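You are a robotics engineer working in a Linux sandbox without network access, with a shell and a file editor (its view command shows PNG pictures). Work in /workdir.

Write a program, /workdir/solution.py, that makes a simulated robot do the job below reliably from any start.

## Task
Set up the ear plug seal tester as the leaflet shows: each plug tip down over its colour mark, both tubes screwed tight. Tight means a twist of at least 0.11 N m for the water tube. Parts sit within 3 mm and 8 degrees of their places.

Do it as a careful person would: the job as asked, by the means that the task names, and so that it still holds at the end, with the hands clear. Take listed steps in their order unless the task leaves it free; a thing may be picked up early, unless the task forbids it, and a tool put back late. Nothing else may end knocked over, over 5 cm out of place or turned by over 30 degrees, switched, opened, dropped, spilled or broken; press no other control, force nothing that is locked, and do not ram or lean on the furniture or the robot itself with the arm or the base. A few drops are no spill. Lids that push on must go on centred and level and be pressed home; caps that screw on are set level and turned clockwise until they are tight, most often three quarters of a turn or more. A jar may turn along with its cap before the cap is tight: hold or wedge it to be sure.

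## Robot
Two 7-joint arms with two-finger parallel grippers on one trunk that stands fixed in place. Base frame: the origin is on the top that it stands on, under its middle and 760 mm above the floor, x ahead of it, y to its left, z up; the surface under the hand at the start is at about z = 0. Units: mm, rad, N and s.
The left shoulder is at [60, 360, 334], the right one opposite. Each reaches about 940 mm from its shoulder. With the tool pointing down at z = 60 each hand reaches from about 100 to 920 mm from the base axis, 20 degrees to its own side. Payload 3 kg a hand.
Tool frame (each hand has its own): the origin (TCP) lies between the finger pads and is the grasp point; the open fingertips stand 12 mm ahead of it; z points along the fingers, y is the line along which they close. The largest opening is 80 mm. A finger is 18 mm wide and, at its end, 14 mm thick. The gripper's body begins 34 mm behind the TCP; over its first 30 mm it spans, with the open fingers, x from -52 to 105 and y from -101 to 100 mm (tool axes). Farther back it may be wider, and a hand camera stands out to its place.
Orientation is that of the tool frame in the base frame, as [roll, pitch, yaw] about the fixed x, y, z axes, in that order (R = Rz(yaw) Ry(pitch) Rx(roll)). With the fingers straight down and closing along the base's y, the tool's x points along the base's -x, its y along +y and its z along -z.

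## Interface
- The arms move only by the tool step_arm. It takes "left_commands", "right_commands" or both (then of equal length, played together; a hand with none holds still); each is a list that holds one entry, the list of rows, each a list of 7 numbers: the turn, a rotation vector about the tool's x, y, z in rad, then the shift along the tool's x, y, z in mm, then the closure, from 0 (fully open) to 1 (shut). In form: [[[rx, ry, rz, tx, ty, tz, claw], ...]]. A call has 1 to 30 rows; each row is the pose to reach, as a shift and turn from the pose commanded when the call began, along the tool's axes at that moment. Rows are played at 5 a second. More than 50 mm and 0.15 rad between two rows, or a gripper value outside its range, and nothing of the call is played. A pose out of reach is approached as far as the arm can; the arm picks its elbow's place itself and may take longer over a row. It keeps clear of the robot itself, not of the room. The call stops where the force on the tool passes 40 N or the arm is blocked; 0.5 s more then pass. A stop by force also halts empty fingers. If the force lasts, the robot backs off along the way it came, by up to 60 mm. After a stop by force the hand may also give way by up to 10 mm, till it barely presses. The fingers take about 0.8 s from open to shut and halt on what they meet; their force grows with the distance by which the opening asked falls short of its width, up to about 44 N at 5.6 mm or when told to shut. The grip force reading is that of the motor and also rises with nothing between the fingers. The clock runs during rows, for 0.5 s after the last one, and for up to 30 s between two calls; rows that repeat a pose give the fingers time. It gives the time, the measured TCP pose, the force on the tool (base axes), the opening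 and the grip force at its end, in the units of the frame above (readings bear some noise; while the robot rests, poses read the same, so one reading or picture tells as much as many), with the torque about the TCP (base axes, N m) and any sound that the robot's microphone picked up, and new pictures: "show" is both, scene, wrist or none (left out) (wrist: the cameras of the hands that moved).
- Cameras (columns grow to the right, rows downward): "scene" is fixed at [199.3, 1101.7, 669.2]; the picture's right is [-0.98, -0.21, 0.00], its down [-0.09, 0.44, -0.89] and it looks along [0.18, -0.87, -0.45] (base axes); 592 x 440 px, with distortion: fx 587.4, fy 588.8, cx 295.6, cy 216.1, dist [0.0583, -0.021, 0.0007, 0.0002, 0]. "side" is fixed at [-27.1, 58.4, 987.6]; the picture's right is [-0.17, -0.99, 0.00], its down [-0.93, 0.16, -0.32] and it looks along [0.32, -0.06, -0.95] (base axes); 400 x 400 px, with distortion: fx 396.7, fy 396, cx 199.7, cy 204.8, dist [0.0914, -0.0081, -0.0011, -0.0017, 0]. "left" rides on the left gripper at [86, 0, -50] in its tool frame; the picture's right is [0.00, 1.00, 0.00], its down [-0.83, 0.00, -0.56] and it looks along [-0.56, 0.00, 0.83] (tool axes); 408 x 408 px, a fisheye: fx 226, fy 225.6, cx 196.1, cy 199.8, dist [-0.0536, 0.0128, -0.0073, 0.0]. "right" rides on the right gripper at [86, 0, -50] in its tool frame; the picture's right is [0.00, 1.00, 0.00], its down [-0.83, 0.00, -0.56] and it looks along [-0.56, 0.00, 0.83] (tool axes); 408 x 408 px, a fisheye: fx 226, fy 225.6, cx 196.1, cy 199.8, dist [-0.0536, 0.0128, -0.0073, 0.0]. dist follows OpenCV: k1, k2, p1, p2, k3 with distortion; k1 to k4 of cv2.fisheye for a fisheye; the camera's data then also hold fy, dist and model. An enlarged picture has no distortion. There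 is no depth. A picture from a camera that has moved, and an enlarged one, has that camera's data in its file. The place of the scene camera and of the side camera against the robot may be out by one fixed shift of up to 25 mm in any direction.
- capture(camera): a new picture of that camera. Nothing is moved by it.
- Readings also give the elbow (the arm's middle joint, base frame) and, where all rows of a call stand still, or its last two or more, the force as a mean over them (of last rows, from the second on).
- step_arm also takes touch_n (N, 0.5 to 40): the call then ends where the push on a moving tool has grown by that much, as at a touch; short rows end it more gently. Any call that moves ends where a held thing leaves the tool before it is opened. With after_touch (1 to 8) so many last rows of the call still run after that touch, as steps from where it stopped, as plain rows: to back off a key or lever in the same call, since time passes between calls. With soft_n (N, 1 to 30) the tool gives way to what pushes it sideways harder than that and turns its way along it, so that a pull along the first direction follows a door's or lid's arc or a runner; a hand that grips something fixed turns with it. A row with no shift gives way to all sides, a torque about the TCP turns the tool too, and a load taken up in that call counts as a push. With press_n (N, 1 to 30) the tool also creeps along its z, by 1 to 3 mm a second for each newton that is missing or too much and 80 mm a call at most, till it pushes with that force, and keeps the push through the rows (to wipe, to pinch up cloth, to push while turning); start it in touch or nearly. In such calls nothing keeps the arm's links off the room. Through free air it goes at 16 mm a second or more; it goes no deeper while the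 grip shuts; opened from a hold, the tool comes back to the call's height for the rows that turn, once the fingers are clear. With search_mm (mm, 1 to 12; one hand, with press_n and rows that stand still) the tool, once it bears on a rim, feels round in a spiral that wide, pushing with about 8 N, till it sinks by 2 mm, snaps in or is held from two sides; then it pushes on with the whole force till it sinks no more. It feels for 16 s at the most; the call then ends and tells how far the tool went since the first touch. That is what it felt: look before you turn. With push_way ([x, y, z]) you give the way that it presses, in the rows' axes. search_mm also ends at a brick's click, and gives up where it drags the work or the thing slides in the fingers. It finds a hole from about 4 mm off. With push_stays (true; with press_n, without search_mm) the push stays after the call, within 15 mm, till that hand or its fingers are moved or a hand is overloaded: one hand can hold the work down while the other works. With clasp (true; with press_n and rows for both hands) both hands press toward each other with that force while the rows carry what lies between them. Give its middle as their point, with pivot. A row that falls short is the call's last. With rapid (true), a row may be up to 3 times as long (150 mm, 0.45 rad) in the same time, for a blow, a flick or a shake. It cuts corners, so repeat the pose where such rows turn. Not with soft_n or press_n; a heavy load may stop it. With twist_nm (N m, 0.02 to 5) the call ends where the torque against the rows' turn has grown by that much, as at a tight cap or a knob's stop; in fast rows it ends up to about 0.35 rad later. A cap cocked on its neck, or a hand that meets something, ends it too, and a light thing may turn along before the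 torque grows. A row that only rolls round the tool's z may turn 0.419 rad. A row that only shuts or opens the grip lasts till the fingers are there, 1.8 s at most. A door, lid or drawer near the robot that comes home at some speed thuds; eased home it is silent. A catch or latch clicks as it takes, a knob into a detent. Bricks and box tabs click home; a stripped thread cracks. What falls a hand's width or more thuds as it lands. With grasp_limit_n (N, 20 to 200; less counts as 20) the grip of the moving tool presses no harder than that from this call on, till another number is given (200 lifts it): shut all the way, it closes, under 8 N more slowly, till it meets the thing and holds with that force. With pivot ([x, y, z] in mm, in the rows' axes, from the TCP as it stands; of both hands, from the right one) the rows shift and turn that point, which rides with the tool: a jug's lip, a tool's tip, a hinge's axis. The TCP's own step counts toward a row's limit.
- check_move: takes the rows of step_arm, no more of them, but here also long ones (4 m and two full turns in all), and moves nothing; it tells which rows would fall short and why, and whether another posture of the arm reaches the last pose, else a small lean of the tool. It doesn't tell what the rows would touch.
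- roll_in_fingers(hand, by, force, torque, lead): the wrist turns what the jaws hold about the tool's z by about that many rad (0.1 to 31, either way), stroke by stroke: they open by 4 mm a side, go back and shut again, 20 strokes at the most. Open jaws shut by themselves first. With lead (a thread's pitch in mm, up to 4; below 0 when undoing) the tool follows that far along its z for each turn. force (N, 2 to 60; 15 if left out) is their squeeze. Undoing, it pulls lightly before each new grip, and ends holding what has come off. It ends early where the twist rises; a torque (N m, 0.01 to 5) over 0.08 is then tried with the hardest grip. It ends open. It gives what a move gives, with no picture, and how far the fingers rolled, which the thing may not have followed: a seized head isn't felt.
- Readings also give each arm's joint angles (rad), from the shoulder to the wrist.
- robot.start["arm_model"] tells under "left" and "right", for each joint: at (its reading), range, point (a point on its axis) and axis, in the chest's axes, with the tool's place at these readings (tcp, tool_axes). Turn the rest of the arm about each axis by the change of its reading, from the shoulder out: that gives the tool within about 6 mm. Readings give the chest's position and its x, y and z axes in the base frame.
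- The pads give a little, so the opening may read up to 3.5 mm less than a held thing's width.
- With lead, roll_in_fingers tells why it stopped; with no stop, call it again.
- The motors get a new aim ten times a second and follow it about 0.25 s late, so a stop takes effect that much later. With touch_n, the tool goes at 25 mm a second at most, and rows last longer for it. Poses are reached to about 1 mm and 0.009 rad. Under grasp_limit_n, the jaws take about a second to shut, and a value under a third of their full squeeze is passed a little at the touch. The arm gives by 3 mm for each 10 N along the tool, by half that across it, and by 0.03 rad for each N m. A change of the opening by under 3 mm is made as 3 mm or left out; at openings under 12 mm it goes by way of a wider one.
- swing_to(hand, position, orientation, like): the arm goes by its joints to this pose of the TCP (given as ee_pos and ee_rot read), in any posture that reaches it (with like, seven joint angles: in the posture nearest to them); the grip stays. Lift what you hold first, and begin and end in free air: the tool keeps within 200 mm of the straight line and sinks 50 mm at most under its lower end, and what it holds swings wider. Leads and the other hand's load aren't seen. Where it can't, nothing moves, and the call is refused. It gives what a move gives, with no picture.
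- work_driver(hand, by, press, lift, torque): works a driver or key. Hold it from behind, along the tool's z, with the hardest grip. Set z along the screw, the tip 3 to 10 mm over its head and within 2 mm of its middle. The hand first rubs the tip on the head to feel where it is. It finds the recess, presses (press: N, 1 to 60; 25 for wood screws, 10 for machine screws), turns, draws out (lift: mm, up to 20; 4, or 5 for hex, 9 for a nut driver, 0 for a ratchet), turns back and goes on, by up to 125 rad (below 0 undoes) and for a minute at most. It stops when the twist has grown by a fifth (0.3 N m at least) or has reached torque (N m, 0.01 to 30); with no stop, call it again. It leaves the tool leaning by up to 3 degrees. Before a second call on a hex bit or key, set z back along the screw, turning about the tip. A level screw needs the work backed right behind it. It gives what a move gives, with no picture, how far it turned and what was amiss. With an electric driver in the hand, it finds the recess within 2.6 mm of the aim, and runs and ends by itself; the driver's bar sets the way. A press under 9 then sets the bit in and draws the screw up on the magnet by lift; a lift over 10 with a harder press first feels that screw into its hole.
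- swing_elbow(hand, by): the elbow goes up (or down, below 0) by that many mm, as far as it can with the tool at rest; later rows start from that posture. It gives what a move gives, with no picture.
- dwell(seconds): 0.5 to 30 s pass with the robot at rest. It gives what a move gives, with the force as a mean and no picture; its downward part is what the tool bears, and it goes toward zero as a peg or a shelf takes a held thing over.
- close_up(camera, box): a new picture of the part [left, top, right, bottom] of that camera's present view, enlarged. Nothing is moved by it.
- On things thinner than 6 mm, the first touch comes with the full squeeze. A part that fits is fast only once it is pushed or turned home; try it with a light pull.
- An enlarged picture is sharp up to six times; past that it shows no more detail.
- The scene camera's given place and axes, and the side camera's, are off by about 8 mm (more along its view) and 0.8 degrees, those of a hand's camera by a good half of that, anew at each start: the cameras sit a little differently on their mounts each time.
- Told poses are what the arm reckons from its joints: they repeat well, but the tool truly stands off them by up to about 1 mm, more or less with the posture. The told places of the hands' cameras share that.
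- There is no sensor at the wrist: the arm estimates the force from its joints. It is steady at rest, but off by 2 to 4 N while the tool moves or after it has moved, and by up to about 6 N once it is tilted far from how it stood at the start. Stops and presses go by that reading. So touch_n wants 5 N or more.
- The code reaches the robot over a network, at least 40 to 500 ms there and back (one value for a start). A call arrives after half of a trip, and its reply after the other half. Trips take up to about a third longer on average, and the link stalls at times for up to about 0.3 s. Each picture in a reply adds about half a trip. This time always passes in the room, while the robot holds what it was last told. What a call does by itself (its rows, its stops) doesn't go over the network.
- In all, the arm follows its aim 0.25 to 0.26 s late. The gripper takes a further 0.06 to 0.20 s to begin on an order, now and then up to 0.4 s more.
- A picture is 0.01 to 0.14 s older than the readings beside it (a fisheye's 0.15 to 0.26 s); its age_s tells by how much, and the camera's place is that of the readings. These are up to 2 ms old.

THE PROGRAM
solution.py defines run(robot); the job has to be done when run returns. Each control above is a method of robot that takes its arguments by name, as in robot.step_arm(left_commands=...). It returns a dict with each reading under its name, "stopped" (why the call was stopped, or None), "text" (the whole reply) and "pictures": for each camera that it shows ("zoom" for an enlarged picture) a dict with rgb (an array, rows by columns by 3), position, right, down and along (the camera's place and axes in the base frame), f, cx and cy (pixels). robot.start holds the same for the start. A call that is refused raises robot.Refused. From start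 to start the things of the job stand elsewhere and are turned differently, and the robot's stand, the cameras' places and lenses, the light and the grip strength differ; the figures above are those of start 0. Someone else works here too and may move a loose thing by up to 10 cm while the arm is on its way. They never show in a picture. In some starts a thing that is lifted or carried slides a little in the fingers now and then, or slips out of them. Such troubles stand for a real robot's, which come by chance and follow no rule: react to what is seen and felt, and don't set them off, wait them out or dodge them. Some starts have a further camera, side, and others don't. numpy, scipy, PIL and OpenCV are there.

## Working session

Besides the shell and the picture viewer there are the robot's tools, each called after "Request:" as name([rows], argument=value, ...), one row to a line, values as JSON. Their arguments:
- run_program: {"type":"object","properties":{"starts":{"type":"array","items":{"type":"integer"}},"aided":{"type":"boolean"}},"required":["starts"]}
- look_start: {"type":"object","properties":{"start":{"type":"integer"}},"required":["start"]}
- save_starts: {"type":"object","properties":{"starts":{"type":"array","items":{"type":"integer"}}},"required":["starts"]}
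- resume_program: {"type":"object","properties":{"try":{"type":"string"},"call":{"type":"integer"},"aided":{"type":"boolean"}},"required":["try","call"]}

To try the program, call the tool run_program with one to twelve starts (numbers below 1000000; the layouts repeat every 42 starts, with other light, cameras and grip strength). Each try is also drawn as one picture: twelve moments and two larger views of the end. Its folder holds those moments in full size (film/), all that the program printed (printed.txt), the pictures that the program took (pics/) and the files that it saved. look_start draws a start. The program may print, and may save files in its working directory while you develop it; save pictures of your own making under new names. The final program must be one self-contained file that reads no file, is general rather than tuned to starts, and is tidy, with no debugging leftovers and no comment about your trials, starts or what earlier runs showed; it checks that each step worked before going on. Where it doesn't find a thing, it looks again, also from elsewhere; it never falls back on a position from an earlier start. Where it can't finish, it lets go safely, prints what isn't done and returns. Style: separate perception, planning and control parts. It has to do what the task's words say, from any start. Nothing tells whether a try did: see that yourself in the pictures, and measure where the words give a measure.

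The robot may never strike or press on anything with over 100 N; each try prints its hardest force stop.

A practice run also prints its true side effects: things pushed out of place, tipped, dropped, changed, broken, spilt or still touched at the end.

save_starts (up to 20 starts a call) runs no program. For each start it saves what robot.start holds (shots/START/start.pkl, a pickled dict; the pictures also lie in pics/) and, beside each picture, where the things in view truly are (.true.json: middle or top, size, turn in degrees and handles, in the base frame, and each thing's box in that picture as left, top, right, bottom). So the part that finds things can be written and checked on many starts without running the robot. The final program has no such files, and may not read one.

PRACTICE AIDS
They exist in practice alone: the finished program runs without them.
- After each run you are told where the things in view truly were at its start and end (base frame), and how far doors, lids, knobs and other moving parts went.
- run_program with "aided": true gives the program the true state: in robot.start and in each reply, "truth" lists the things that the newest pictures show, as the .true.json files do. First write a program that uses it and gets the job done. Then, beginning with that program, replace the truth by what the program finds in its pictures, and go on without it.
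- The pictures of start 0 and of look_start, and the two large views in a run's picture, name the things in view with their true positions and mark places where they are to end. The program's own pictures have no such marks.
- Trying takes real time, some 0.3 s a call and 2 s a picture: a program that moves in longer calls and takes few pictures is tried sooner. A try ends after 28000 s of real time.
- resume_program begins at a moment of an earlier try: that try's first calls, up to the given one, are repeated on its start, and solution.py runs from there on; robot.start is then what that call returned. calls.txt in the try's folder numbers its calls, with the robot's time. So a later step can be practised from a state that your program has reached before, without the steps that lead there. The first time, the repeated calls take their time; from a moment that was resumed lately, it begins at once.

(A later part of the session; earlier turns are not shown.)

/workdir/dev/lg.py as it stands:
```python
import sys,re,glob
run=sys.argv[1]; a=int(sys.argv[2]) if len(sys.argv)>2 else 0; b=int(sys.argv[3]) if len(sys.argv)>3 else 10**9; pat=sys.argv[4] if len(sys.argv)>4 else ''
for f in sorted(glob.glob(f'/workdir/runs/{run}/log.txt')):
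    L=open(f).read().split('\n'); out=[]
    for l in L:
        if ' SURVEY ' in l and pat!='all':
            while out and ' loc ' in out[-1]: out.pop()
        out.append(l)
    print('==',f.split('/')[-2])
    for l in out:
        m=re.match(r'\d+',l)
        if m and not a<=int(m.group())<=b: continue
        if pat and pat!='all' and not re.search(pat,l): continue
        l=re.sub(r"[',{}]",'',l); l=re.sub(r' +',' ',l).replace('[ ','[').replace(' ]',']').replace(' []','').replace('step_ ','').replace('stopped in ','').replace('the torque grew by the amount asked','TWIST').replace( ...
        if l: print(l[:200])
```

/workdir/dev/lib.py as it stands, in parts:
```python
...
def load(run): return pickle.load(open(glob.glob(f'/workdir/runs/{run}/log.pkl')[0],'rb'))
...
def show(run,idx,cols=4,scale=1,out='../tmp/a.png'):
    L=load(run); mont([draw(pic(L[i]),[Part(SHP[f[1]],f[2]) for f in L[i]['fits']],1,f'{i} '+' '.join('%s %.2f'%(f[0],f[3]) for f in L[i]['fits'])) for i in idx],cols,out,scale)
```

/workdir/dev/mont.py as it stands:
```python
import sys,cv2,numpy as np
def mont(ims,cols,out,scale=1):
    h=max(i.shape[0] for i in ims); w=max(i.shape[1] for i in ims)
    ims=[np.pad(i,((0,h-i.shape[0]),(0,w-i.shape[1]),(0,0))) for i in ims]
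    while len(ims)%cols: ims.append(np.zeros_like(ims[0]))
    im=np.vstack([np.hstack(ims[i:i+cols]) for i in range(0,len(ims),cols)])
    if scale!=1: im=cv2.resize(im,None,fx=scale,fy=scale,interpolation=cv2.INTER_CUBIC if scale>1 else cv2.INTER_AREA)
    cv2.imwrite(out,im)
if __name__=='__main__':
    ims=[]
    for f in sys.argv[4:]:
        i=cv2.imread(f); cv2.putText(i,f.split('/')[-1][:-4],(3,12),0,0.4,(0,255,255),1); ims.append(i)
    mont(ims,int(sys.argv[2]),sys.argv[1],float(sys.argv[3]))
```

Request:
run_program(starts=[88,95,86,117], aided=true)

```text
start 88: the program ran to its end; ended at 860 s after 612 calls; force stops 0; side effects: none; picture: runs/018_start88/film.png
truly, at the start (base frame, mm): tester deck middle [196.0, 122.0, 17.0], turned -93.0 degrees; drip cup middle [302.0, 238.0, 29.0], turned 0.0 degrees; model ear canal middle [493.0, -155.0, 15.0], turned 33.0 degrees; test ear plug middle [365.0, -240.0, 24.0], turned 73.0 degrees; drip cup middle [319.0, 297.0, 29.0], turned -115.0 degrees; model ear canal middle [295.0, -280.0, 24.0], turned 143.0 degrees; test ear plug middle [297.0, -355.0, 15.0], turned 39.0 degrees; water tube middle [420.0, -146.0, 46.0], turned 90.0 degrees; water tube middle [358.0, -339.0, 46.0], turned -37.0 degrees; tester leaflet middle [560.0, 135.0, 133.0], turned -90.0 degrees; laptop power plug middle [463.0, -468.0, 78.0], turned -154.0 degrees; camera cable middle [414.0, -531.0, 132.0]; usb plug middle [540.0, -426.0, 47.0], turned -154.0 degrees; slash key middle [502.0, -505.0, 78.0], slid to -0.0 (shut 0.0, open 1.0); laptop power button middle [470.0, -524.0, 91.0], slid to -0.0 (shut 0.0, open 1.0); camera swivel arm middle [306.0, -585.0, 383.0], turned to -0.0 degrees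 (shut -90.0, open 90.0)
truly, at the end (base frame, mm): tester deck middle [297.0, 0.0, 77.0], turned -91.0 degrees; drip cup middle [297.0, 34.0, 38.0], turned -91.0 degrees; model ear canal middle [298.0, 34.0, 82.0], turned 108.0 degrees; test ear plug middle [298.0, 34.0, 95.0], turned 104.0 degrees; drip cup middle [297.0, -35.0, 38.0], turned -6.0 degrees; model ear canal middle [297.0, -34.0, 82.0], turned 160.0 degrees; test ear plug middle [297.0, -34.0, 95.0], turned 94.0 degrees; water tube middle [296.0, -34.0, 114.0], turned 119.0 degrees; water tube middle [298.0, 34.0, 114.0], turned 28.0 degrees; camera swivel arm middle [306.0, -585.0, 383.0], turned to -0.0 degrees (shut -90.0, open 90.0); camera head middle [303.0, -595.0, 386.0], turned to -0.0 degrees (shut -45.0, open 45.0); pocket camera middle [300.0, -601.0, 334.0], turned -112.0 degrees; small camera plug middle [327.0, -612.0, 299.0], turned -112.0 degrees; mobile phone middle [253.0, -654.0, 324.0], turned -112.0 degrees; table tripod middle [301.0, -577.0, 182.0], turned -90.0 degrees
truly, parts that move: slash key slides from 0 (shut) to 1 (open) mm: -0 at the start, -0 to -0 on the way, -0 at the end; laptop power button slides from 0 (shut) to 1 (open) mm: -0 at the start, -0 to -0 on the way, -0 at the end; camera swivel arm turns from -90 (shut) to 90 (open) degrees: -0 at the start, -0 to -0 on the way, -0 at the end; camera head turns from -45 (shut) to 45 (open) degrees: -0 at the start, -0 to -0 on the way, -0 at the end; right mouse button slides from 0 (shut) to 1 (open) mm: -0 at the start, -0 to -0 on the way, -0 at the end; mouse wheel turns from 0 (shut) to 360 (open) degrees: -0 at the start, -0 to -0 on the way, -0 at the end; left mouse button slides from 0 (shut) to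 1 (open) mm: -0 at the start, -0 to -0 on the way, -0 at the end; ear plug case lid turns from 0 (shut) to 170 (open) degrees: 26 at the start, 26 to 26 on the way, 26 at the end
Setback: the drip cup slipped out of the fingers.
Setback: the deck slipped out of the fingers.
Setback: the deck slipped out of the fingers.
The tester is set up.
t 860 wall 1854 pics 256

start 95: the program ran to its end; ended at 943 s after 659 calls; force stops 0; side effects: none; picture: runs/018_start95/film.png
truly, at the start (base frame, mm): tester deck middle [275.0, 352.0, 19.0], turned 169.0 degrees; drip cup middle [190.0, 211.0, 25.0], turned 76.0 degrees; model ear canal middle [500.0, -86.0, 15.0], turned 175.0 degrees; test ear plug middle [346.0, -234.0, 24.0], turned -98.0 degrees; drip cup middle [163.0, 64.0, 18.0], turned 96.0 degrees; model ear canal middle [229.0, -76.0, 24.0], turned 128.0 degrees; test ear plug middle [452.0, -185.0, 15.0], turned -170.0 degrees; water tube middle [372.0, -16.0, 46.0], turned 2.0 degrees; water tube middle [374.0, -380.0, 18.0], turned 3.0 degrees; tester leaflet middle [560.0, 185.0, 133.0], turned -91.0 degrees; usb plug middle [540.0, -376.0, 47.0], turned -154.0 degrees; laptop power plug middle [463.0, -418.0, 78.0], turned -154.0 degrees; right key middle [552.0, -431.0, 58.0], slid to -0.0 (shut 0.0, open 1.0); right mouse button middle [448.0, -354.0, 25.0], slid to -0.0 (shut 0.0, open 1.0); computer mouse middle [474.0, -351.0, 17.0], turned -141.0 degrees; slash key middle [502.0, -455.0, 78.0], slid to -0.0 (shut 0.0, open 1.0)
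truly, at the end (base frame, mm): tester deck middle [298.0, 50.0, 77.0], turned -90.0 degrees; drip cup middle [298.0, 85.0, 38.0], turned -15.0 degrees; model ear canal middle [298.0, 84.0, 82.0], turned -95.0 degrees; test ear plug middle [299.0, 84.0, 95.0], turned -85.0 degrees; drip cup middle [298.0, 16.0, 38.0], turned 45.0 degrees; model ear canal middle [298.0, 16.0, 82.0], turned 53.0 degrees; test ear plug middle [298.0, 16.0, 95.0], turned -167.0 degrees; water tube middle [298.0, 84.0, 114.0], turned 7.0 degrees; water tube middle [411.0, -85.0, 27.0], turned 64.0 degrees; camera swivel arm middle [306.0, -535.0, 383.0], turned to -0.0 degrees (shut -90.0, open 90.0); camera head middle [303.0, -546.0, 386.0], turned to -0.0 degrees (shut -45.0, open 45.0); pocket camera middle [300.0, -551.0, 334.0], turned -112.0 degrees; mobile phone middle [253.0, -605.0, 324.0], turned -112.0 degrees; table tripod middle [301.0, -528.0, 182.0], turned -90.0 degrees
truly, parts that move: right key slides from 0 (shut) to 1 (open) mm: -0 at the start, -0 to -0 on the way, -0 at the end; right mouse button slides from 0 (shut) to 1 (open) mm: -0 at the start, -0 to -0 on the way, -0 at the end; slash key slides from 0 (shut) to 1 (open) mm: -0 at the start, -0 to -0 on the way, -0 at the end; enter key slides from 0 (shut) to 1 (open) mm: -0 at the start, -0 to -0 on the way, -0 at the end; camera swivel arm turns from -90 (shut) to 90 (open) degrees: -0 at the start, -0 to -0 on the way, -0 at the end; camera head turns from -45 (shut) to 45 (open) degrees: -0 at the start, -0 to -0 on the way, -0 at the end; mouse wheel turns from 0 (shut) to 360 (open) degrees: -0 at the start, -0 to -0 on the way, -0 at the end; left mouse button slides from 0 (shut) to 1 (open) mm: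 -0 at the start, -0 to -0 on the way, -0 at the end
Setback: the drip cup is no longer where it was.
Setback: the water tube slipped out of the fingers.
Setback: the water tube is no longer where it was.
Setback: the water tube sits in the fingers in an unknown way.
Setback: the water tube slipped out of the fingers.
Not fitted: water tube.
t 943 wall 1927 pics 233

start 86: the program ran to its end; ended at 726 s after 434 calls; force stops 0; side effects: none; picture: runs/018_start86/film.png
truly, at the start (base frame, mm): tester deck middle [255.0, 331.0, 22.0], turned 162.0 degrees; drip cup middle [167.0, -4.0, 29.0], turned -175.0 degrees; model ear canal middle [340.0, -163.0, 24.0], turned 16.0 degrees; test ear plug middle [309.0, -255.0, 24.0], turned -70.0 degrees; drip cup middle [300.0, 235.0, 29.0], turned -45.0 degrees; model ear canal middle [131.0, -89.0, 11.0], turned 107.0 degrees; test ear plug middle [242.0, -226.0, 24.0], turned 88.0 degrees; water tube middle [451.0, -140.0, 37.0], turned -4.0 degrees; water tube middle [77.0, -245.0, 18.0], turned 82.0 degrees; tester leaflet middle [510.0, 135.0, 133.0], turned -90.0 degrees; sheet of notes middle [680.0, -398.0, 0.0], its own corners [[507.0, -365.0, 0.0], [691.0, -574.0, 0.0], [853.0, -431.0, 0.0], [668.0, -222.0, 1.0]], 100% lying open; ballpoint pen middle [640.0, -381.0, 5.0], turned 3.0 degrees; pen button middle [579.0, -385.0, 5.0], slid to -0.0 (shut 0.0, open 5.0); folded shot list middle [757.0, -464.0, 1.0], its own corners [[846.0, -457.0, 1.0], [846.0, -457.0, 1.0], [731.0, -550.0, 1.0], [731.0, -550.0, 1.0]], 53% lying open; usb plug middle [490.0, -426.0, 47.0], turned -154.0 degrees; right key middle [502.0, -481.0, 58.0], slid to -0.0 (shut 0.0, open 1.0)
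truly, at the end (base frame, mm): tester deck middle [247.0, 0.0, 77.0], turned -90.0 degrees; drip cup middle [248.0, 34.0, 38.0], turned -131.0 degrees; model ear canal middle [247.0, 34.0, 82.0], turned 16.0 degrees; test ear plug middle [309.0, -255.0, 24.0], turned -70.0 degrees; drip cup middle [248.0, -34.0, 38.0], turned -60.0 degrees; model ear canal middle [338.0, -141.0, 20.0], turned -120.0 degrees; test ear plug middle [242.0, -226.0, 24.0], turned 88.0 degrees; water tube middle [451.0, -140.0, 37.0], turned -4.0 degrees; water tube middle [77.0, -245.0, 18.0], turned 82.0 degrees; camera swivel arm middle [256.0, -585.0, 383.0], turned to -0.0 degrees (shut -90.0, open 90.0); camera head middle [253.0, -595.0, 386.0], turned to -0.0 degrees (shut -45.0, open 45.0); pocket camera middle [250.0, -601.0, 334.0], turned -112.0 degrees; small camera plug middle [277.0, -612.0, 299.0], turned -112.0 degrees; mobile phone middle [203.0, -654.0, 324.0], turned -112.0 degrees; table tripod middle [251.0, -577.0, 182.0], turned -90.0 degrees
truly, parts that move: pen button slides from 0 (shut) to 5 (open) mm: -0 at the start, -0 to -0 on the way, -0 at the end; right key slides from 0 (shut) to 1 (open) mm: -0 at the start, -0 to -0 on the way, -0 at the end; down key slides from 0 (shut) to 1 (open) mm: -0 at the start, -0 to -0 on the way, -0 at the end; ear plug case lid turns from 0 (shut) to 170 (open) degrees: 26 at the start, 26 to 26 on the way, 26 at the end; right mouse button slides from 0 (shut) to 1 (open) mm: -0 at the start, -0 to -0 on the way, -0 at the end; left mouse button slides from 0 (shut) to 1 (open) mm: -0 at the start, -0 to -0 on the way, -0 at the end; mouse wheel turns from 0 (shut) to 360 (open) degrees: -0 at the start, -0 to -0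 on the way, -0 at the end; camera swivel arm turns from -90 (shut) to 90 (open) degrees: -0 at the start, -0 to -0 on the way, -0 at the end
Setback: the ear canal has shifted too far in the fingers.
Setback: the ear canal has shifted too far in the fingers.
Setback: the ear canal sits in the fingers in an unknown way.
Not fitted: ear canal, yellow plug, black plug, water tube, water tube.
t 726 wall 1385 pics 162

start 117: the program ran to its end; ended at 1078 s after 635 calls; force stops 0; side effects: none; picture: runs/018_start117/film.png
truly, at the start (base frame, mm): tester deck middle [389.0, 329.0, 22.0], turned -99.0 degrees; drip cup middle [304.0, 315.0, 29.0], turned -68.0 degrees; model ear canal middle [381.0, 101.0, 24.0], turned 38.0 degrees; test ear plug middle [270.0, -365.0, 6.0], turned -172.0 degrees; drip cup middle [163.0, 194.0, 18.0], turned -85.0 degrees; model ear canal middle [247.0, -126.0, 24.0], turned -32.0 degrees; test ear plug middle [350.0, -299.0, 24.0], turned 127.0 degrees; water tube middle [408.0, -4.0, 46.0], turned -153.0 degrees; water tube middle [137.0, -212.0, 18.0], turned -101.0 degrees; tester leaflet middle [561.0, 134.0, 133.0], turned -91.0 degrees; ear plug case lid middle [653.0, -137.0, 28.0], turned to 26.0 degrees (shut 0.0, open 170.0); ear plug case middle [656.0, -136.0, 8.0], turned -73.0 degrees; usb plug middle [540.0, -426.0, 47.0], turned -154.0 degrees; laptop power plug middle [463.0, -468.0, 78.0], turned -154.0 degrees; ballpoint pen middle [690.0, -381.0, 5.0], turned 3.0 degrees; demonstration ear block middle [265.0, 484.0, 21.0], turned -90.0 degrees
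truly, at the end (base frame, mm): tester deck middle [297.0, 0.0, 77.0], turned -91.0 degrees; drip cup middle [298.0, 34.0, 38.0], turned 156.0 degrees; model ear canal middle [298.0, 34.0, 82.0], turned 22.0 degrees; test ear plug middle [298.0, 34.0, 95.0], turned 99.0 degrees; drip cup middle [297.0, -34.0, 38.0], turned 124.0 degrees; model ear canal middle [297.0, -35.0, 82.0], turned -18.0 degrees; test ear plug middle [297.0, -35.0, 95.0], turned 154.0 degrees; water tube middle [298.0, 34.0, 114.0], turned -154.0 degrees; water tube middle [297.0, -34.0, 114.0], turned -16.0 degrees; camera swivel arm middle [306.0, -585.0, 383.0], turned to -0.0 degrees (shut -90.0, open 90.0); camera head middle [303.0, -595.0, 386.0], turned to -0.0 degrees (shut -45.0, open 45.0); pocket camera middle [300.0, -601.0, 334.0], turned -112.0 degrees; mobile phone middle [253.0, -654.0, 324.0], turned -112.0 degrees; table tripod middle [301.0, -577.0, 182.0], turned -90.0 degrees
truly, parts that move: ear plug case lid turns from 0 (shut) to 170 (open) degrees: 26 at the start, 26 to 26 on the way, 26 at the end; right key slides from 0 (shut) to 1 (open) mm: -0 at the start, -0 to -0 on the way, -0 at the end; right mouse button slides from 0 (shut) to 1 (open) mm: -0 at the start, -0 to -0 on the way, -0 at the end; camera swivel arm turns from -90 (shut) to 90 (open) degrees: -0 at the start, -0 to -0 on the way, -0 at the end; camera head turns from -45 (shut) to 45 (open) degrees: -0 at the start, -0 to -0 on the way, -0 at the end; mouse wheel turns from 0 (shut) to 360 (open) degrees: -0 at the start, -0 to -0 on the way, -0 at the end; left mouse button slides from 0 (shut) to 1 (open) mm: -0 at the start, -0 to -0 on the way, -0 at the end; laptop power button slides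 from 0 (shut) to 1 (open) mm: -0 at the start, -0 to -0 on the way, -0 at the end
Setback: the drip cup slipped out of the fingers.
Setback: the drip cup slipped out of the fingers.
The tester is set up.
t 1078 wall 2088 pics 206
```

```bash
cd /workdir/dev; for s in 88 117; do python lg.py "018*t$s" 0 9999 'twist|dwell|tester' | tail -22 | cut -c1-150; done
```

```text
566 778 l twist_nm: 0.2 [296.0 -34.2 141.1] [-0.3 0.3 -0.7] [0.08 -0.19 0.09] 33.4 q7 0.56
572 792 l twist_nm: 0.2 [296.7 -34.7 139.4] [0.0 -0.6 1.0] [0.47 -0.08 -0.06] 32.6 q7 -3.37
578 805 l twist_nm: 0.2 [296.5 -34.7 137.6] [0.1 0.3 1.2] [0.13 0.01 0.06] 32.8 q7 -3.37
584 816 l twist_nm: 0.2 [297.2 -34.7 137.2] [0.8 -1.6 1.1] [0.41 -0.17 -0.07] 32.8 q7 0.43 [row 7: TWIST]
585 817 l twist_nm: 0.2 [297.2 -34.7 137.1] [-0.9 -1.7 -0.9] [0.37 -0.16 0.12] 32.8 q7 0.37 [row 4: TWIST]
586 820 dwell r [299.8 -390.1 580.1] [-0.1 -1.3 0.5] [0.37 -0.27 0.09] 38.3 q7 -0.10
587 822 dwell r [299.8 -390.1 580.1] [-0.3 -1.3 0.6] [0.37 -0.29 0.09] 38.3 q7 -0.10
589 825 dwell r [299.8 -390.1 580.1] [-0.1 -1.4 0.6] [0.38 -0.27 0.09] 38.3 q7 -0.10
590 827 dwell r [299.8 -390.1 580.1] [-0.2 -1.3 0.7] [0.37 -0.28 0.09] 38.3 q7 -0.10
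591 827 tester deck [296.7 -0.5 76.9] t0 r0.51 | err [-0.3 -0.5 -0.1] t0 #250 yaw -1.1
593 831 dwell r [299.8 -390.1 580.1] [-0.1 -1.3 0.7] [0.37 -0.27 0.1] 38.3 q7 -0.10
594 833 dwell r [299.8 -390.1 580.1] [-0.2 -1.2 0.6] [0.36 -0.27 0.09] 38.3 q7 -0.10
595 833 tester deck [296.8 -0.5 76.9] t0 r0.49 | err [-0.2 -0.5 -0.1] t0 #251 yaw -1.2
597 836 dwell r [299.8 -390.1 580.1] [-0.1 -1.2 0.6] [0.36 -0.27 0.09] 38.3 q7 -0.10
598 839 dwell r [299.8 -390.1 580.1] [-0.2 -1.3 0.6] [0.37 -0.27 0.09] 38.3 q7 -0.10
599 839 tester deck [296.7 -0.5 76.9] t0 r0.49 | err [-0.3 -0.5 -0.1] t0 #252 yaw -1.1
601 842 dwell r [299.8 -390.1 580.1] [-0.1 -1.2 0.6] [0.36 -0.27 0.09] 38.3 q7 -0.10
602 844 dwell r [299.8 -390.1 580.1] [-0.2 -1.2 0.6] [0.37 -0.28 0.09] 38.3 q7 -0.10
603 844 tester deck [297. -0.2 76.9] t0 r0.54 | err [0. -0.2 -0.1] t0 #253 yaw -1.3
605 848 dwell r [299.8 -390.1 580.1] [-0.3 -1.2 0.6] [0.37 -0.28 0.09] 38.3 q7 -0.10
606 850 dwell r [299.8 -390.1 580.1] [-0.3 -1.3 0.6] [0.38 -0.29 0.09] 38.3 q7 -0.10
609 854 tester deck [296.8 -0.7 76.9] t0 r0.50 | err [-0.2 -0.7 -0.1] t0 #254 yaw -1.2
594 998 r twist_nm: 0.2 [297.5 -35.2 138.9] [-2.2 3.0 -0.1] [0.09 0.06 -0.26] 33.3 q7 1.86
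600 1014 r twist_nm: 0.2 [297.7 -35.1 137.3] [-1.8 0.6 -0.5] [-0.02 -0.26 -0.36] 32.8 q7 1.20 [row 18: TWIST]
601 1018 r twist_nm: 0.2 [297.3 -35.0 137.2] [0.7 2.1 1.2] [-0.17 0.08 -0.21] 32.8 q7 1.50
607 1032 r twist_nm: 0.2 [297.1 -35.2 136.3] [-1.5 1.2 0.5] [-0.2 -0.25 -0.4] 33.3 q7 -0.43 [row 13: TWIST]
608 1033 r twist_nm: 0.2 [297.2 -35.3 136.2] [-0.5 1.2 1.0] [-0.01 -0.19 -0.32] 33.3 q7 -0.40 [row 3: TWIST]
609 1036 dwell r [297.1 -35.3 136.2] [-0.2 1.3 1.0] [-0.03 -0.2 -0.36] 33.3 q7 -0.40
610 1038 dwell r [297.1 -35.3 136.2] [-0.3 1.1 1.0] [-0.01 -0.2 -0.34] 33.3 q7 -0.40
612 1041 dwell r [296.8 -35.3 136.2] [-1.4 0.3 2.0] [-0.06 -0.19 -0.03] 33.3 q7 -0.38
613 1044 dwell r [296.7 -35.3 136.2] [-1.5 0.4 2.0] [-0.07 -0.2 -0.02] 33.3 q7 -0.38
614 1044 tester deck [297.7 2.6 77.] t0 r0.29 | err [0.7 2.6 -0.] t0 #200 yaw -0.6
616 1048 dwell r [296.7 -35.2 136.2] [-0.7 0.6 1.3] [-0.13 -0.18 0.02] 33.3 q7 -0.35
617 1050 dwell r [296.7 -35.2 136.2] [-0.9 0.7 1.3] [-0.14 -0.19 0.03] 33.3 q7 -0.35
618 1050 tester deck [296.4 -1. 77.] t0 r0.63 | err [-0.6 -1. 0.] t0 #201 yaw -0.7
620 1054 dwell r [296.7 -35.2 136.1] [-0.1 0.5 1.3] [-0.05 -0.07 0.02] 33.3 q7 -0.32
621 1056 dwell r [296.7 -35.2 136.1] [-0.2 0.6 1.3] [-0.05 -0.06 -0.02] 33.3 q7 -0.32
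622 1056 tester deck [296.4 -3.3 77.] t0 r0.42 | err [-0.6 -3.3 0.] t0 #202 yaw -0.7
624 1060 dwell r [296.7 -35.1 136.1] [-0.9 0.7 1.3] [-0.14 -0.21 -0.05] 33.3 q7 -0.29
625 1062 dwell r [296.7 -35.1 136.1] [-0.7 0.7 1.3] [-0.15 -0.2 -0.05] 33.3 q7 -0.29
626 1062 tester deck [293.3 -1. 77.] t0 r0.27 | err [-3.7 -1. 0.] t0 #203 yaw -0.7
628 1066 dwell r [296.7 -35.1 136.1] [-0.9 0.8 1.2] [-0.16 -0.2 -0.2] 46.3 q7 -0.29
629 1069 dwell r [296.7 -35.1 136.1] [-0.8 0.7 1.2] [-0.16 -0.21 -0.21] 46.3 q7 -0.29
632 1072 tester deck [296.5 -0.8 77.] t0 r0.51 | err [-0.5 -0.8 0.] t0 #204 yaw -0.6
```

```bash
cd /workdir/dev && python lg.py "018*t86" 190 9999 'SETBACK|PLAN|SURVEY|held|loc|grasp' | cut -c1-130 | head -60
```

```text
== 018_start86
192 274 loc canal [131. -89.8 12.] t82 r0.62 | err [-0. -0.8 1.] t84 #71
194 277 loc canal [131.4 -89.7 12.1] t82 r0.61 | err [0.4 -0.7 1.1] t84 #72
194 277 PLAN left canal [326.3 -129.5 18.9] lean -75 [-4. 0. 29.] open 44 cost -0.5/11.1 cpu 3
198 288 l grip: 30 [118.2 -90.5 18.0] [0.1 0.8 -0.2] [-0.36 -0.09 0.07] 23.8 q7 -1.14
204 297 held canal [337.7 -139. 110.1] t82 r0.64 | err [-1.3 1. 1.1] t84 #73
207 303 held canal [336.8 -140.3 31.4] t82 r0.68 | err [-1.2 0.7 0.4] t84 #74
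211 310 PLAN left canal [336.8 -140. 9.] lean 52 [4. 0. 33.3] open 56 cost 1.8/9.0 cpu 12
217 332 loc canal [337.1 -141.1 20.3] t84 r0.78 | err [-0.9 -0.1 0.3] t84 #75
219 336 loc canal [336.7 -140.9 19.9] t84 r0.74 | err [-1.3 0.1 -0.1] t84 #76
219 336 PLAN left canal [336.8 -140. 9.] lean 52 [4. 0. 33.3] open 56 cost 0.7/7.9 cpu 4
223 347 l grip: 30 [349.1 -153.8 25.7] [0.0 1.4 0.7] [-0.11 -0.07 0.2] 24.8 q7 -2.72
229 356 held canal [336.2 -143.7 116.1] t11 r0.48 | err [3.2 -3.7 4.1] t22 #77
229 356 SETBACK the canal has shifted too far in the fingers
279 404 SURVEY 5/5 cpu 11
279 404 PLAN right canal [236.9 165. 9.] lean 52 [4. 0. 33.3] open 56 cost 1.9/9.3 cpu 10
283 431 loc canal [335.6 -142.5 21.1] t84 r0.80 | err [-0.4 0.5 1.1] t84 #110
285 435 loc canal [335.5 -142.2 20.6] t82 r0.61 | err [-0.5 0.8 0.6] t84 #111
285 435 PLAN right canal [236.9 165. 9.] lean 52 [4. 0. 33.3] open 56 cost 0.6/7.9 cpu 4
289 446 r grip: 30 [347.0 -155.5 26.7] [0.8 0.4 -1.2] [0.2 0.27 0.15] 25.1 q7 -2.82
295 456 held canal [238. 167.4 114.2] t12 r0.47 | err [-3. 4.4 0.2] t24 #112
295 456 SETBACK the canal has shifted too far in the fingers
328 492 SURVEY 5/5 cpu 6
328 492 PLAN right canal [336.8 -140. 9.] lean -44 [-4. 0. 33.3] open 72 cost 0.9/9.6 cpu 13
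332 517 loc canal [333.9 -143.8 21.] t82 r0.77 | err [-0.1 0.2 1.] t84 #131
334 522 loc canal [333.9 -143.9 20.9] t82 r0.63 | err [-0.1 0.1 0.9] t84 #132
334 522 PLAN right canal [336.8 -140. 9.] lean -44 [-4. 0. 33.3] open 72 cost -0.3/8.4 cpu 6
338 535 r grip: 30 [344.7 -157.8 27.3] [0.3 1.8 -1.4] [0.1 0.17 0.19] 25.1 q7 0.26
344 546 held canal [337.9 -140.2 111.9] t5 r0.17 | err [3.9 4.8 -0.1] t31 #133
344 546 SETBACK the canal sits in the fingers in an unknown way
377 579 SURVEY 5/5 cpu 6
377 579 PLAN left canal [326.3 -129.5 18.9] lean -75 [-7.5 0. 29.] open 44 cost 0.3/11.3 cpu 14
382 608 loc canal [330.1 -147.5 21.] t82 r0.65 | err [0.1 0.5 1.] t84 #152
384 612 loc canal [329.7 -147.2 21.1] t82 r0.61 | err [-0.3 0.8 1.1] t84 #153
384 612 PLAN left canal [326.3 -129.5 18.9] lean -75 [-7.5 0. 6.] open 38 cost 0.1/10.7 cpu 8
389 625 loc canal [329.6 -147.2 21.] t82 r0.67 | err [-0.4 0.8 1.] t84 #154
391 629 loc canal [329.7 -147.3 21.] t82 r0.65 | err [-0.3 0.7 1.] t84 #155
391 629 PLAN left canal [326.3 -129.5 18.9] lean -75 [-7.5 0. 6.] open 38 cost 0.2/10.7 cpu 7
395 644 l grip: 30 [323.1 -140.0 27.8] [0.5 1.8 -0.5] [-0.23 -0.09 0.12] 18.8 q7 0.27
400 650 held canal [336.4 -139.4 110.7] t82 r0.70 | err [-0.6 0.6 0.7] t84 #156
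403 656 held canal [337.1 -140.2 31.7] t82 r0.63 | err [-0.9 0.8 0.7] t84 #157
407 662 PLAN left canal [326.3 -129.5 18.9] lean -75 [0. 0. 29.] open 44 cost 0.0/10.8 cpu 15
412 682 loc canal [337.1 -140.3 21.] t82 r0.63 | err [-0.9 0.7 1.] t84 #158
414 685 loc canal [336.8 -140. 21.2] t82 r0.61 | err [-1.2 1. 1.2] t84 #159
414 685 PLAN left canal [326.3 -129.5 18.9] lean -75 [0. 0. 29.] open 44 cost 0.0/10.8 cpu 7
418 700 l grip: 30 [346.3 -149.6 23.6] [0.2 0.1 -0.3] [0.0 -0.12 0.18] 23.8 q7 0.27
423 706 held canal [337.3 -140. 109.7] t82 r0.70 | err [-0.7 1. 0.7] t83 #160
426 712 held canal [336.9 -140.1 30.7] t82 r0.69 | err [-1.1 0.9 0.7] t84 #161
```

```bash
cd /workdir/dev && export OMP_NUM_THREADS=1; python lg.py "018*t95" 430 9999 'SETBACK|PLAN|SURVEY|held|loc|grasp|touch|press' | cut -c1-140 | head -70; python -c "
from lib import *
show('018*t86',[73,76,77,112,132,133,156,160])"
```

```text
== 018_start95
431 626 l grip: 200 [298.2 82.7 142.1] [-1.0 -0.5 3.1] [0.05 0.04 0.21] 33.0 q7 1.77
437 638 l grip: 200 [298.1 83.7 140.0] [-2.2 2.1 0.2] [-0.28 -0.14 0.14] 33.3 q7 1.77
443 653 l grip: 200 [298.1 82.6 138.6] [-0.7 2.1 1.7] [-0.46 0.08 0.2] 33.3 q7 1.80
449 660 PLAN left tube [350.9 -80.2 28.6] lean -90 [-7.5 0. 8.] open 57 cost 1.4/12.7 cpu 4
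453 671 loc tube [373.1 -380.1 18.1] t92 r0.53 | err [-0.9 -0.1 0.1] t92 #147
455 675 loc tube [373.2 -380.1 18.] t92 r0.52 | err [-0.8 -0.1 -0.] t92 #148
455 675 PLAN left tube [350.9 -80.2 28.6] lean -90 [-7.5 0. 8.] open 57 cost 0.1/11.4 cpu 1
459 683 l grip: 200 [369.1 -352.5 26.4] [-1.9 1.2 2.7] [-0.17 -0.14 -0.08] 38.0 q7 -0.11
461 686 l [369.2 -352.1 124.1] [-2.2 0.7 3.0] [-0.21 -0.24 0.22] 0.0 q7 -0.14 [row 7: the held thing left the tool]
461 686 SETBACK the tube slipped out of the fingers
495 708 SURVEY 1/1 cpu 2
495 708 PLAN right tube [251.5 225. 28.6] lean -90 [-4. 0. 8.] open 57 cost 0.6/11.8 cpu 4
499 719 loc tube [395.5 -333.1 22.7] t99 r0.55 | err [-0.5 -0.1 0.7] t99 #172
501 722 loc tube [395.6 -333.2 22.2] t99 r0.51 | err [-0.4 -0.2 0.2] t99 #173
501 722 PLAN right tube [251.5 225. 28.6] lean -90 [0. 0. 8.] open 57 cost -0.1/11.2 cpu 1
505 730 r grip: 200 [386.8 -307.0 26.2] [-2.7 -0.4 2.0] [-0.02 -0.25 0.06] 37.3 q7 0.48
511 739 held tube [286.9 215.3 115.5] t92 r0.73 | err [-0.1 -0.7 -0.5] t93 #174
514 745 held tube [287. 214.7 36.9] t92 r0.65 | err [0. -0.3 -0.1] t93 #175
516 748 r touch_n: 6 [259.2 223.0 27.5] [0.1 2.0 1.9] [-0.11 -0.04 0.1] 37.0 q7 1.46 [row 5: TOUCH]
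518 751 PLAN right tube [287.2 215.4 9.] lean -52 [-7.5 0. 68.] open 64 cost 0.5/8.1 cpu 3
524 760 loc tube [264.8 201. 27.2] t92 r0.09 | err [-10.2 36. -0.8] t92 #176
524 760 SETBACK the tube is no longer where it was
557 781 SURVEY 1/1 cpu 2
557 781 PLAN right tube [261. 241.6 28.6] lean 90 [7.5 0. 8.] open 57 cost 1.0/12.2 cpu 7
562 798 loc tube [274.7 165.8 27.2] t92 r0.66 | err [-0.3 0.8 -0.8] t92 #200
564 801 loc tube [274.7 165.8 27.3] t92 r0.66 | err [-0.3 0.8 -0.7] t92 #201
564 801 PLAN right tube [261. 241.6 28.6] lean 90 [4. 0. 8.] open 57 cost 0.0/11.1 cpu 2
568 810 r grip: 200 [245.9 169.8 32.8] [1.2 -0.5 0.6] [0.08 -0.05 0.05] 37.3 q7 -1.75
574 817 held tube [288.2 216.1 116.7] t92 r0.61 | err [-0.8 1.1 -0.3] t92 #202
577 823 held tube [287. 215.5 36.8] t92 r0.20 | err [-1. 1.5 -0.2] t92 #203
577 823 SETBACK the tube sits in the fingers in an unknown way
582 833 r touch_n: 6 [247.2 169.8 52.8] [0.8 0.5 0.2] [-0.08 0.01 -0.05] 37.3 q7 -1.76
583 836 r touch_n: 6 [246.1 170.6 32.8] [1.0 0.5 1.4] [-0.04 -0.02 -0.02] 37.3 q7 -1.75 [row 13: TOUCH]
618 861 SURVEY 1/1 cpu 2
618 861 PLAN right tube [350.9 -80.2 28.6] lean 90 [7.5 0. 8.] open 57 cost 1.0/12.3 cpu 8
623 879 loc tube [275.1 165.5 27.2] t92 r0.69 | err [-0.9 0.5 0.2] t92 #227
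625 883 loc tube [275. 165.8 27.4] t92 r0.51 | err [-1. 0.8 0.4] t92 #228
625 883 PLAN right tube [350.9 -80.2 28.6] lean 90 [4. 0. 8.] open 57 cost 0.0/11.2 cpu 2
629 892 r grip: 200 [246.3 170.4 32.2] [1.5 -2.0 1.8] [0.26 0.03 -0.05] 37.6 q7 -1.71
635 900 held tube [386.7 -89.7 116.4] t92 r0.43 | err [-0.3 1.3 -0.6] t93 #229
638 906 held tube [387. -90. 37.] t92 r0.35 | err [-0. 1. -0.] t92 #230
640 909 r touch_n: 6 [359.5 -82.5 32.3] [-1.2 0.1 0.5] [0.13 -0.15 0.14] 37.6 q7 -2.16 [row 5: TOUCH]
642 913 PLAN right tube [386.6 -89.8 9.] lean -60 [-7.5 0. 61.] open 52 cost 0.4/5.3 cpu 2
648 924 loc tube [391.2 -79.7 27.7] t92 r0.55 | err [0.2 0.3 -0.3] t92 #231
650 927 loc tube [391.3 -79.7 27.4] t92 r0.51 | err [0.3 0.3 -0.6] t92 #232
650 927 PLAN right tube [386.6 -89.8 9.] lean -60 [0. 0. 61.] open 52 cost 0.1/4.7 cpu 0
654 934 r grip: 200 [414.6 -86.2 26.5] [-0.1 -3.7 0.5] [0.27 -0.24 -0.16] 33.3 q7 0.37
656 937 r [413.7 -86.5 115.2] [0.6 -1.1 2.0] [0.0 -0.44 -0.23] 0.0 q7 0.46 [row 5: the held thing left the tool]
656 937 SETBACK the tube slipped out of the fingers
```

View /workdir/tmp/a.png

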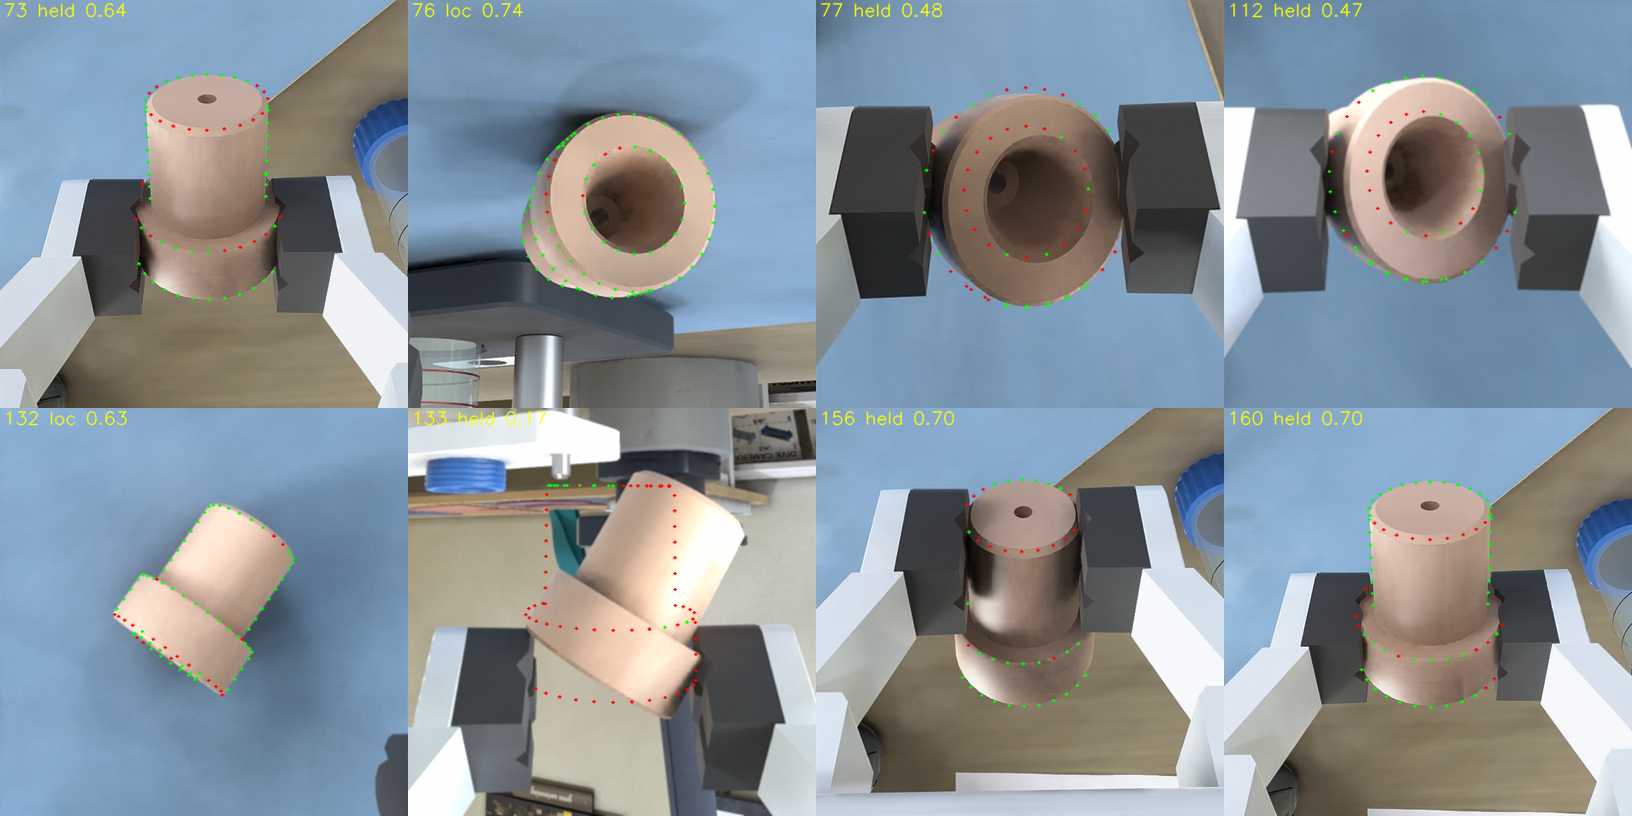

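```bash
cd /workdir/dev && export OMP_NUM_THREADS=1; python -c "
from lib import *
for run,r in(('018*t117',range(198,206)),('018*t88',range(248,256))):
  L=load(run)
  for i in r: print(i,[(t['name'][:8],np.round(t['centre'],1).tolist(),t['yaw']) for t in L[i]['truth'] if t['name'] in('water tube','tester deck','tester stand') and t['centre'][1]<20])
print(L[250]['truth'][0])
"; python lg.py "018*t117" 0 9999 'twist|press' | tail -16 | cut -c1-130;  python lg.py "018*t88" 0 9999 'twist|press' | tail -14 | cut -c1-130
```

```text
198 [('tester d', [297.0, 0.0, 77.0], -90.0), ('water tu', [297.0, -34.0, 158.0], -15.0), ('tester s', [294.0, 0.0, 47.0], -90.0)]
199 [('tester d', [297.0, 0.0, 77.0], -90.0), ('water tu', [297.0, -34.0, 158.0], -15.0), ('tester s', [294.0, 0.0, 47.0], -90.0)]
200 [('tester d', [297.0, 0.0, 77.0], -91.0), ('water tu', [297.0, -34.0, 114.0], -11.0), ('tester s', [294.0, 0.0, 47.0], -90.0)]
201 [('tester d', [297.0, 0.0, 77.0], -91.0), ('water tu', [297.0, -34.0, 114.0], -12.0), ('tester s', [294.0, 0.0, 47.0], -90.0)]
202 [('tester d', [297.0, 0.0, 77.0], -91.0), ('water tu', [297.0, -34.0, 114.0], -14.0), ('tester s', [294.0, 0.0, 47.0], -90.0)]
203 [('tester d', [297.0, 0.0, 77.0], -91.0), ('water tu', [297.0, -34.0, 114.0], -16.0), ('tester s', [294.0, 0.0, 47.0], -90.0)]
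204 [('tester d', [297.0, 0.0, 77.0], -91.0), ('water tu', [297.0, -34.0, 114.0], -16.0), ('tester s', [294.0, 0.0, 47.0], -90.0)]
205 [('tester d', [297.0, 0.0, 77.0], -91.0), ('water tu', [297.0, -34.0, 114.0], -16.0), ('tester s', [294.0, 0.0, 47.0], -90.0)]
248 [('tester d', [297.0, 0.0, 77.0], -91.0), ('water tu', [297.0, -34.0, 158.0], 119.0), ('tester s', [294.0, 0.0, 47.0], -91.0)]
249 [('tester d', [297.0, 0.0, 77.0], -91.0), ('water tu', [297.0, -34.0, 158.0], 119.0), ('tester s', [294.0, 0.0, 47.0], -91.0)]
250 [('tester d', [297.0, 0.0, 77.0], -91.0), ('water tu', [296.0, -34.0, 114.0], 122.0), ('tester s', [294.0, 0.0, 47.0], -91.0)]
251 [('tester d', [297.0, 0.0, 77.0], -91.0), ('water tu', [296.0, -34.0, 114.0], 120.0), ('tester s', [294.0, 0.0, 47.0], -91.0)]
252 [('tester d', [297.0, 0.0, 77.0], -91.0), ('water tu', [296.0, -34.0, 114.0], 119.0), ('tester s', [294.0, 0.0, 47.0], -91.0)]
253 [('tester d', [297.0, 0.0, 77.0], -91.0), ('water tu', [296.0, -34.0, 114.0], 118.0), ('tester s', [294.0, 0.0, 47.0], -91.0)]
254 [('tester d', [297.0, 0.0, 77.0], -91.0), ('water tu', [296.0, -34.0, 114.0], 119.0), ('tester s', [294.0, 0.0, 47.0], -91.0)]
255 [('tester d', [297.0, 0.0, 77.0], -91.0), ('water tu', [296.0, -34.0, 114.0], 119.0), ('tester s', [294.0, 0.0, 47.0], -91.0)]
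{'name': 'tester deck', 'centre': [297.0, 0.0, 77.0], 'size': [172.0, 48.0, 20.0], 'yaw': -91.0, 'tilt': 0, 'foot_top_z': [67.0, 87.0]}
345 523 l press_n: 8 [296.2 -34.9 100.5] [-1.5 4.1 9.5] [0.01 0.22 0.15] 24.4 q7 -0.32
423 666 l press_n: 8 [297.4 32.0 111.7] [0.4 -0.4 7.3] [-0.05 0.31 0.19] 4.4 q7 -0.11
451 713 l press_n: 8 [296.6 -34.7 110.2] [-1.4 1.2 8.5] [0.07 -0.05 0.11] 4.4 q7 -0.85
479 759 l press_n: 5 [296.2 32.8 143.6] [-0.2 2.0 3.7] [-0.2 0.1 0.13] 33.3 q7 -2.19
486 776 l twist_nm: 0.2 [296.6 33.4 141.3] [0.6 2.6 -1.3] [-0.19 0.04 -0.03] 33.3 q7 -3.44
492 790 l twist_nm: 0.2 [296.1 32.6 139.7] [0.4 0.8 -1.2] [-0.03 0.14 0.0] 33.3 q7 -3.44
498 807 l twist_nm: 0.2 [296.7 33.7 138.0] [-0.9 0.8 -0.7] [-0.09 0.09 -0.03] 32.5 q7 -3.43
504 819 l twist_nm: 0.2 [296.7 33.2 137.2] [-1.1 -0.2 -0.2] [0.03 0.09 -0.06] 33.0 q7 -0.77 [row 11: TWIST]
505 822 l twist_nm: 0.2 [296.8 33.2 137.2] [-0.3 0.5 -0.2] [-0.04 -0.01 -0.06] 32.8 q7 -0.89 [row 7: TWIST]
581 966 r press_n: 5 [297.8 -34.4 143.8] [-0.6 0.0 3.7] [-0.4 0.25 -0.15] 32.5 q7 -2.75
588 983 r twist_nm: 0.2 [297.6 -34.8 140.7] [-2.6 1.0 0.8] [-0.04 -0.26 -0.35] 33.3 q7 1.85
594 998 r twist_nm: 0.2 [297.5 -35.2 138.9] [-2.2 3.0 -0.1] [0.09 0.06 -0.26] 33.3 q7 1.86
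600 1014 r twist_nm: 0.2 [297.7 -35.1 137.3] [-1.8 0.6 -0.5] [-0.02 -0.26 -0.36] 32.8 q7 1.20 [row 18: TWIST]
601 1018 r twist_nm: 0.2 [297.3 -35.0 137.2] [0.7 2.1 1.2] [-0.17 0.08 -0.21] 32.8 q7 1.50
607 1032 r twist_nm: 0.2 [297.1 -35.2 136.3] [-1.5 1.2 0.5] [-0.2 -0.25 -0.4] 33.3 q7 -0.43 [row 13: TWIST]
608 1033 r twist_nm: 0.2 [297.2 -35.3 136.2] [-0.5 1.2 1.0] [-0.01 -0.19 -0.32] 33.3 q7 -0.40 [row 3: TWIST]
499 653 l press_n: 5 [297.1 34.2 144.4] [-1.0 0.7 4.9] [0.1 -0.08 0.08] 33.4 q7 -0.37
506 668 l twist_nm: 0.2 [297.3 33.5 142.5] [0.8 0.2 0.2] [0.16 0.03 0.03] 33.7 q7 -3.43
512 682 l twist_nm: 0.2 [297.1 33.6 140.6] [-0.2 -0.4 0.6] [0.28 -0.21 -0.07] 33.0 q7 -3.43
518 696 l twist_nm: 0.2 [297.2 33.4 139.5] [-0.6 -1.7 0.3] [0.27 -0.26 0.06] 33.0 q7 -3.43
524 708 l twist_nm: 0.2 [297.8 34.0 139.3] [-1.2 0.3 0.8] [0.28 0.07 -0.01] 33.7 q7 -1.09 [row 13: TWIST]
525 711 l twist_nm: 0.2 [298.1 33.8 139.3] [-0.4 0.4 0.6] [0.13 -0.11 0.06] 33.7 q7 -1.18 [row 5: TWIST]
552 749 l press_n: 5 [296.5 -34.4 143.9] [-1.0 0.9 4.3] [0.2 -0.14 0.05] 33.7 q7 -1.57
559 764 l twist_nm: 0.2 [296.2 -34.7 141.5] [-1.0 -0.4 0.2] [0.29 -0.19 0.05] 33.0 q7 -3.40
565 775 l twist_nm: 0.2 [296.0 -34.5 141.2] [0.5 0.0 0.6] [0.29 -0.05 0.06] 33.4 q7 0.85 [row 5: TWIST]
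566 778 l twist_nm: 0.2 [296.0 -34.2 141.1] [-0.3 0.3 -0.7] [0.08 -0.19 0.09] 33.4 q7 0.56
572 792 l twist_nm: 0.2 [296.7 -34.7 139.4] [0.0 -0.6 1.0] [0.47 -0.08 -0.06] 32.6 q7 -3.37
578 805 l twist_nm: 0.2 [296.5 -34.7 137.6] [0.1 0.3 1.2] [0.13 0.01 0.06] 32.8 q7 -3.37
584 816 l twist_nm: 0.2 [297.2 -34.7 137.2] [0.8 -1.6 1.1] [0.41 -0.17 -0.07] 32.8 q7 0.43 [row 7: TWIST]
585 817 l twist_nm: 0.2 [297.2 -34.7 137.1] [-0.9 -1.7 -0.9] [0.37 -0.16 0.12] 32.8 q7 0.37 [row 4: TWIST]
```

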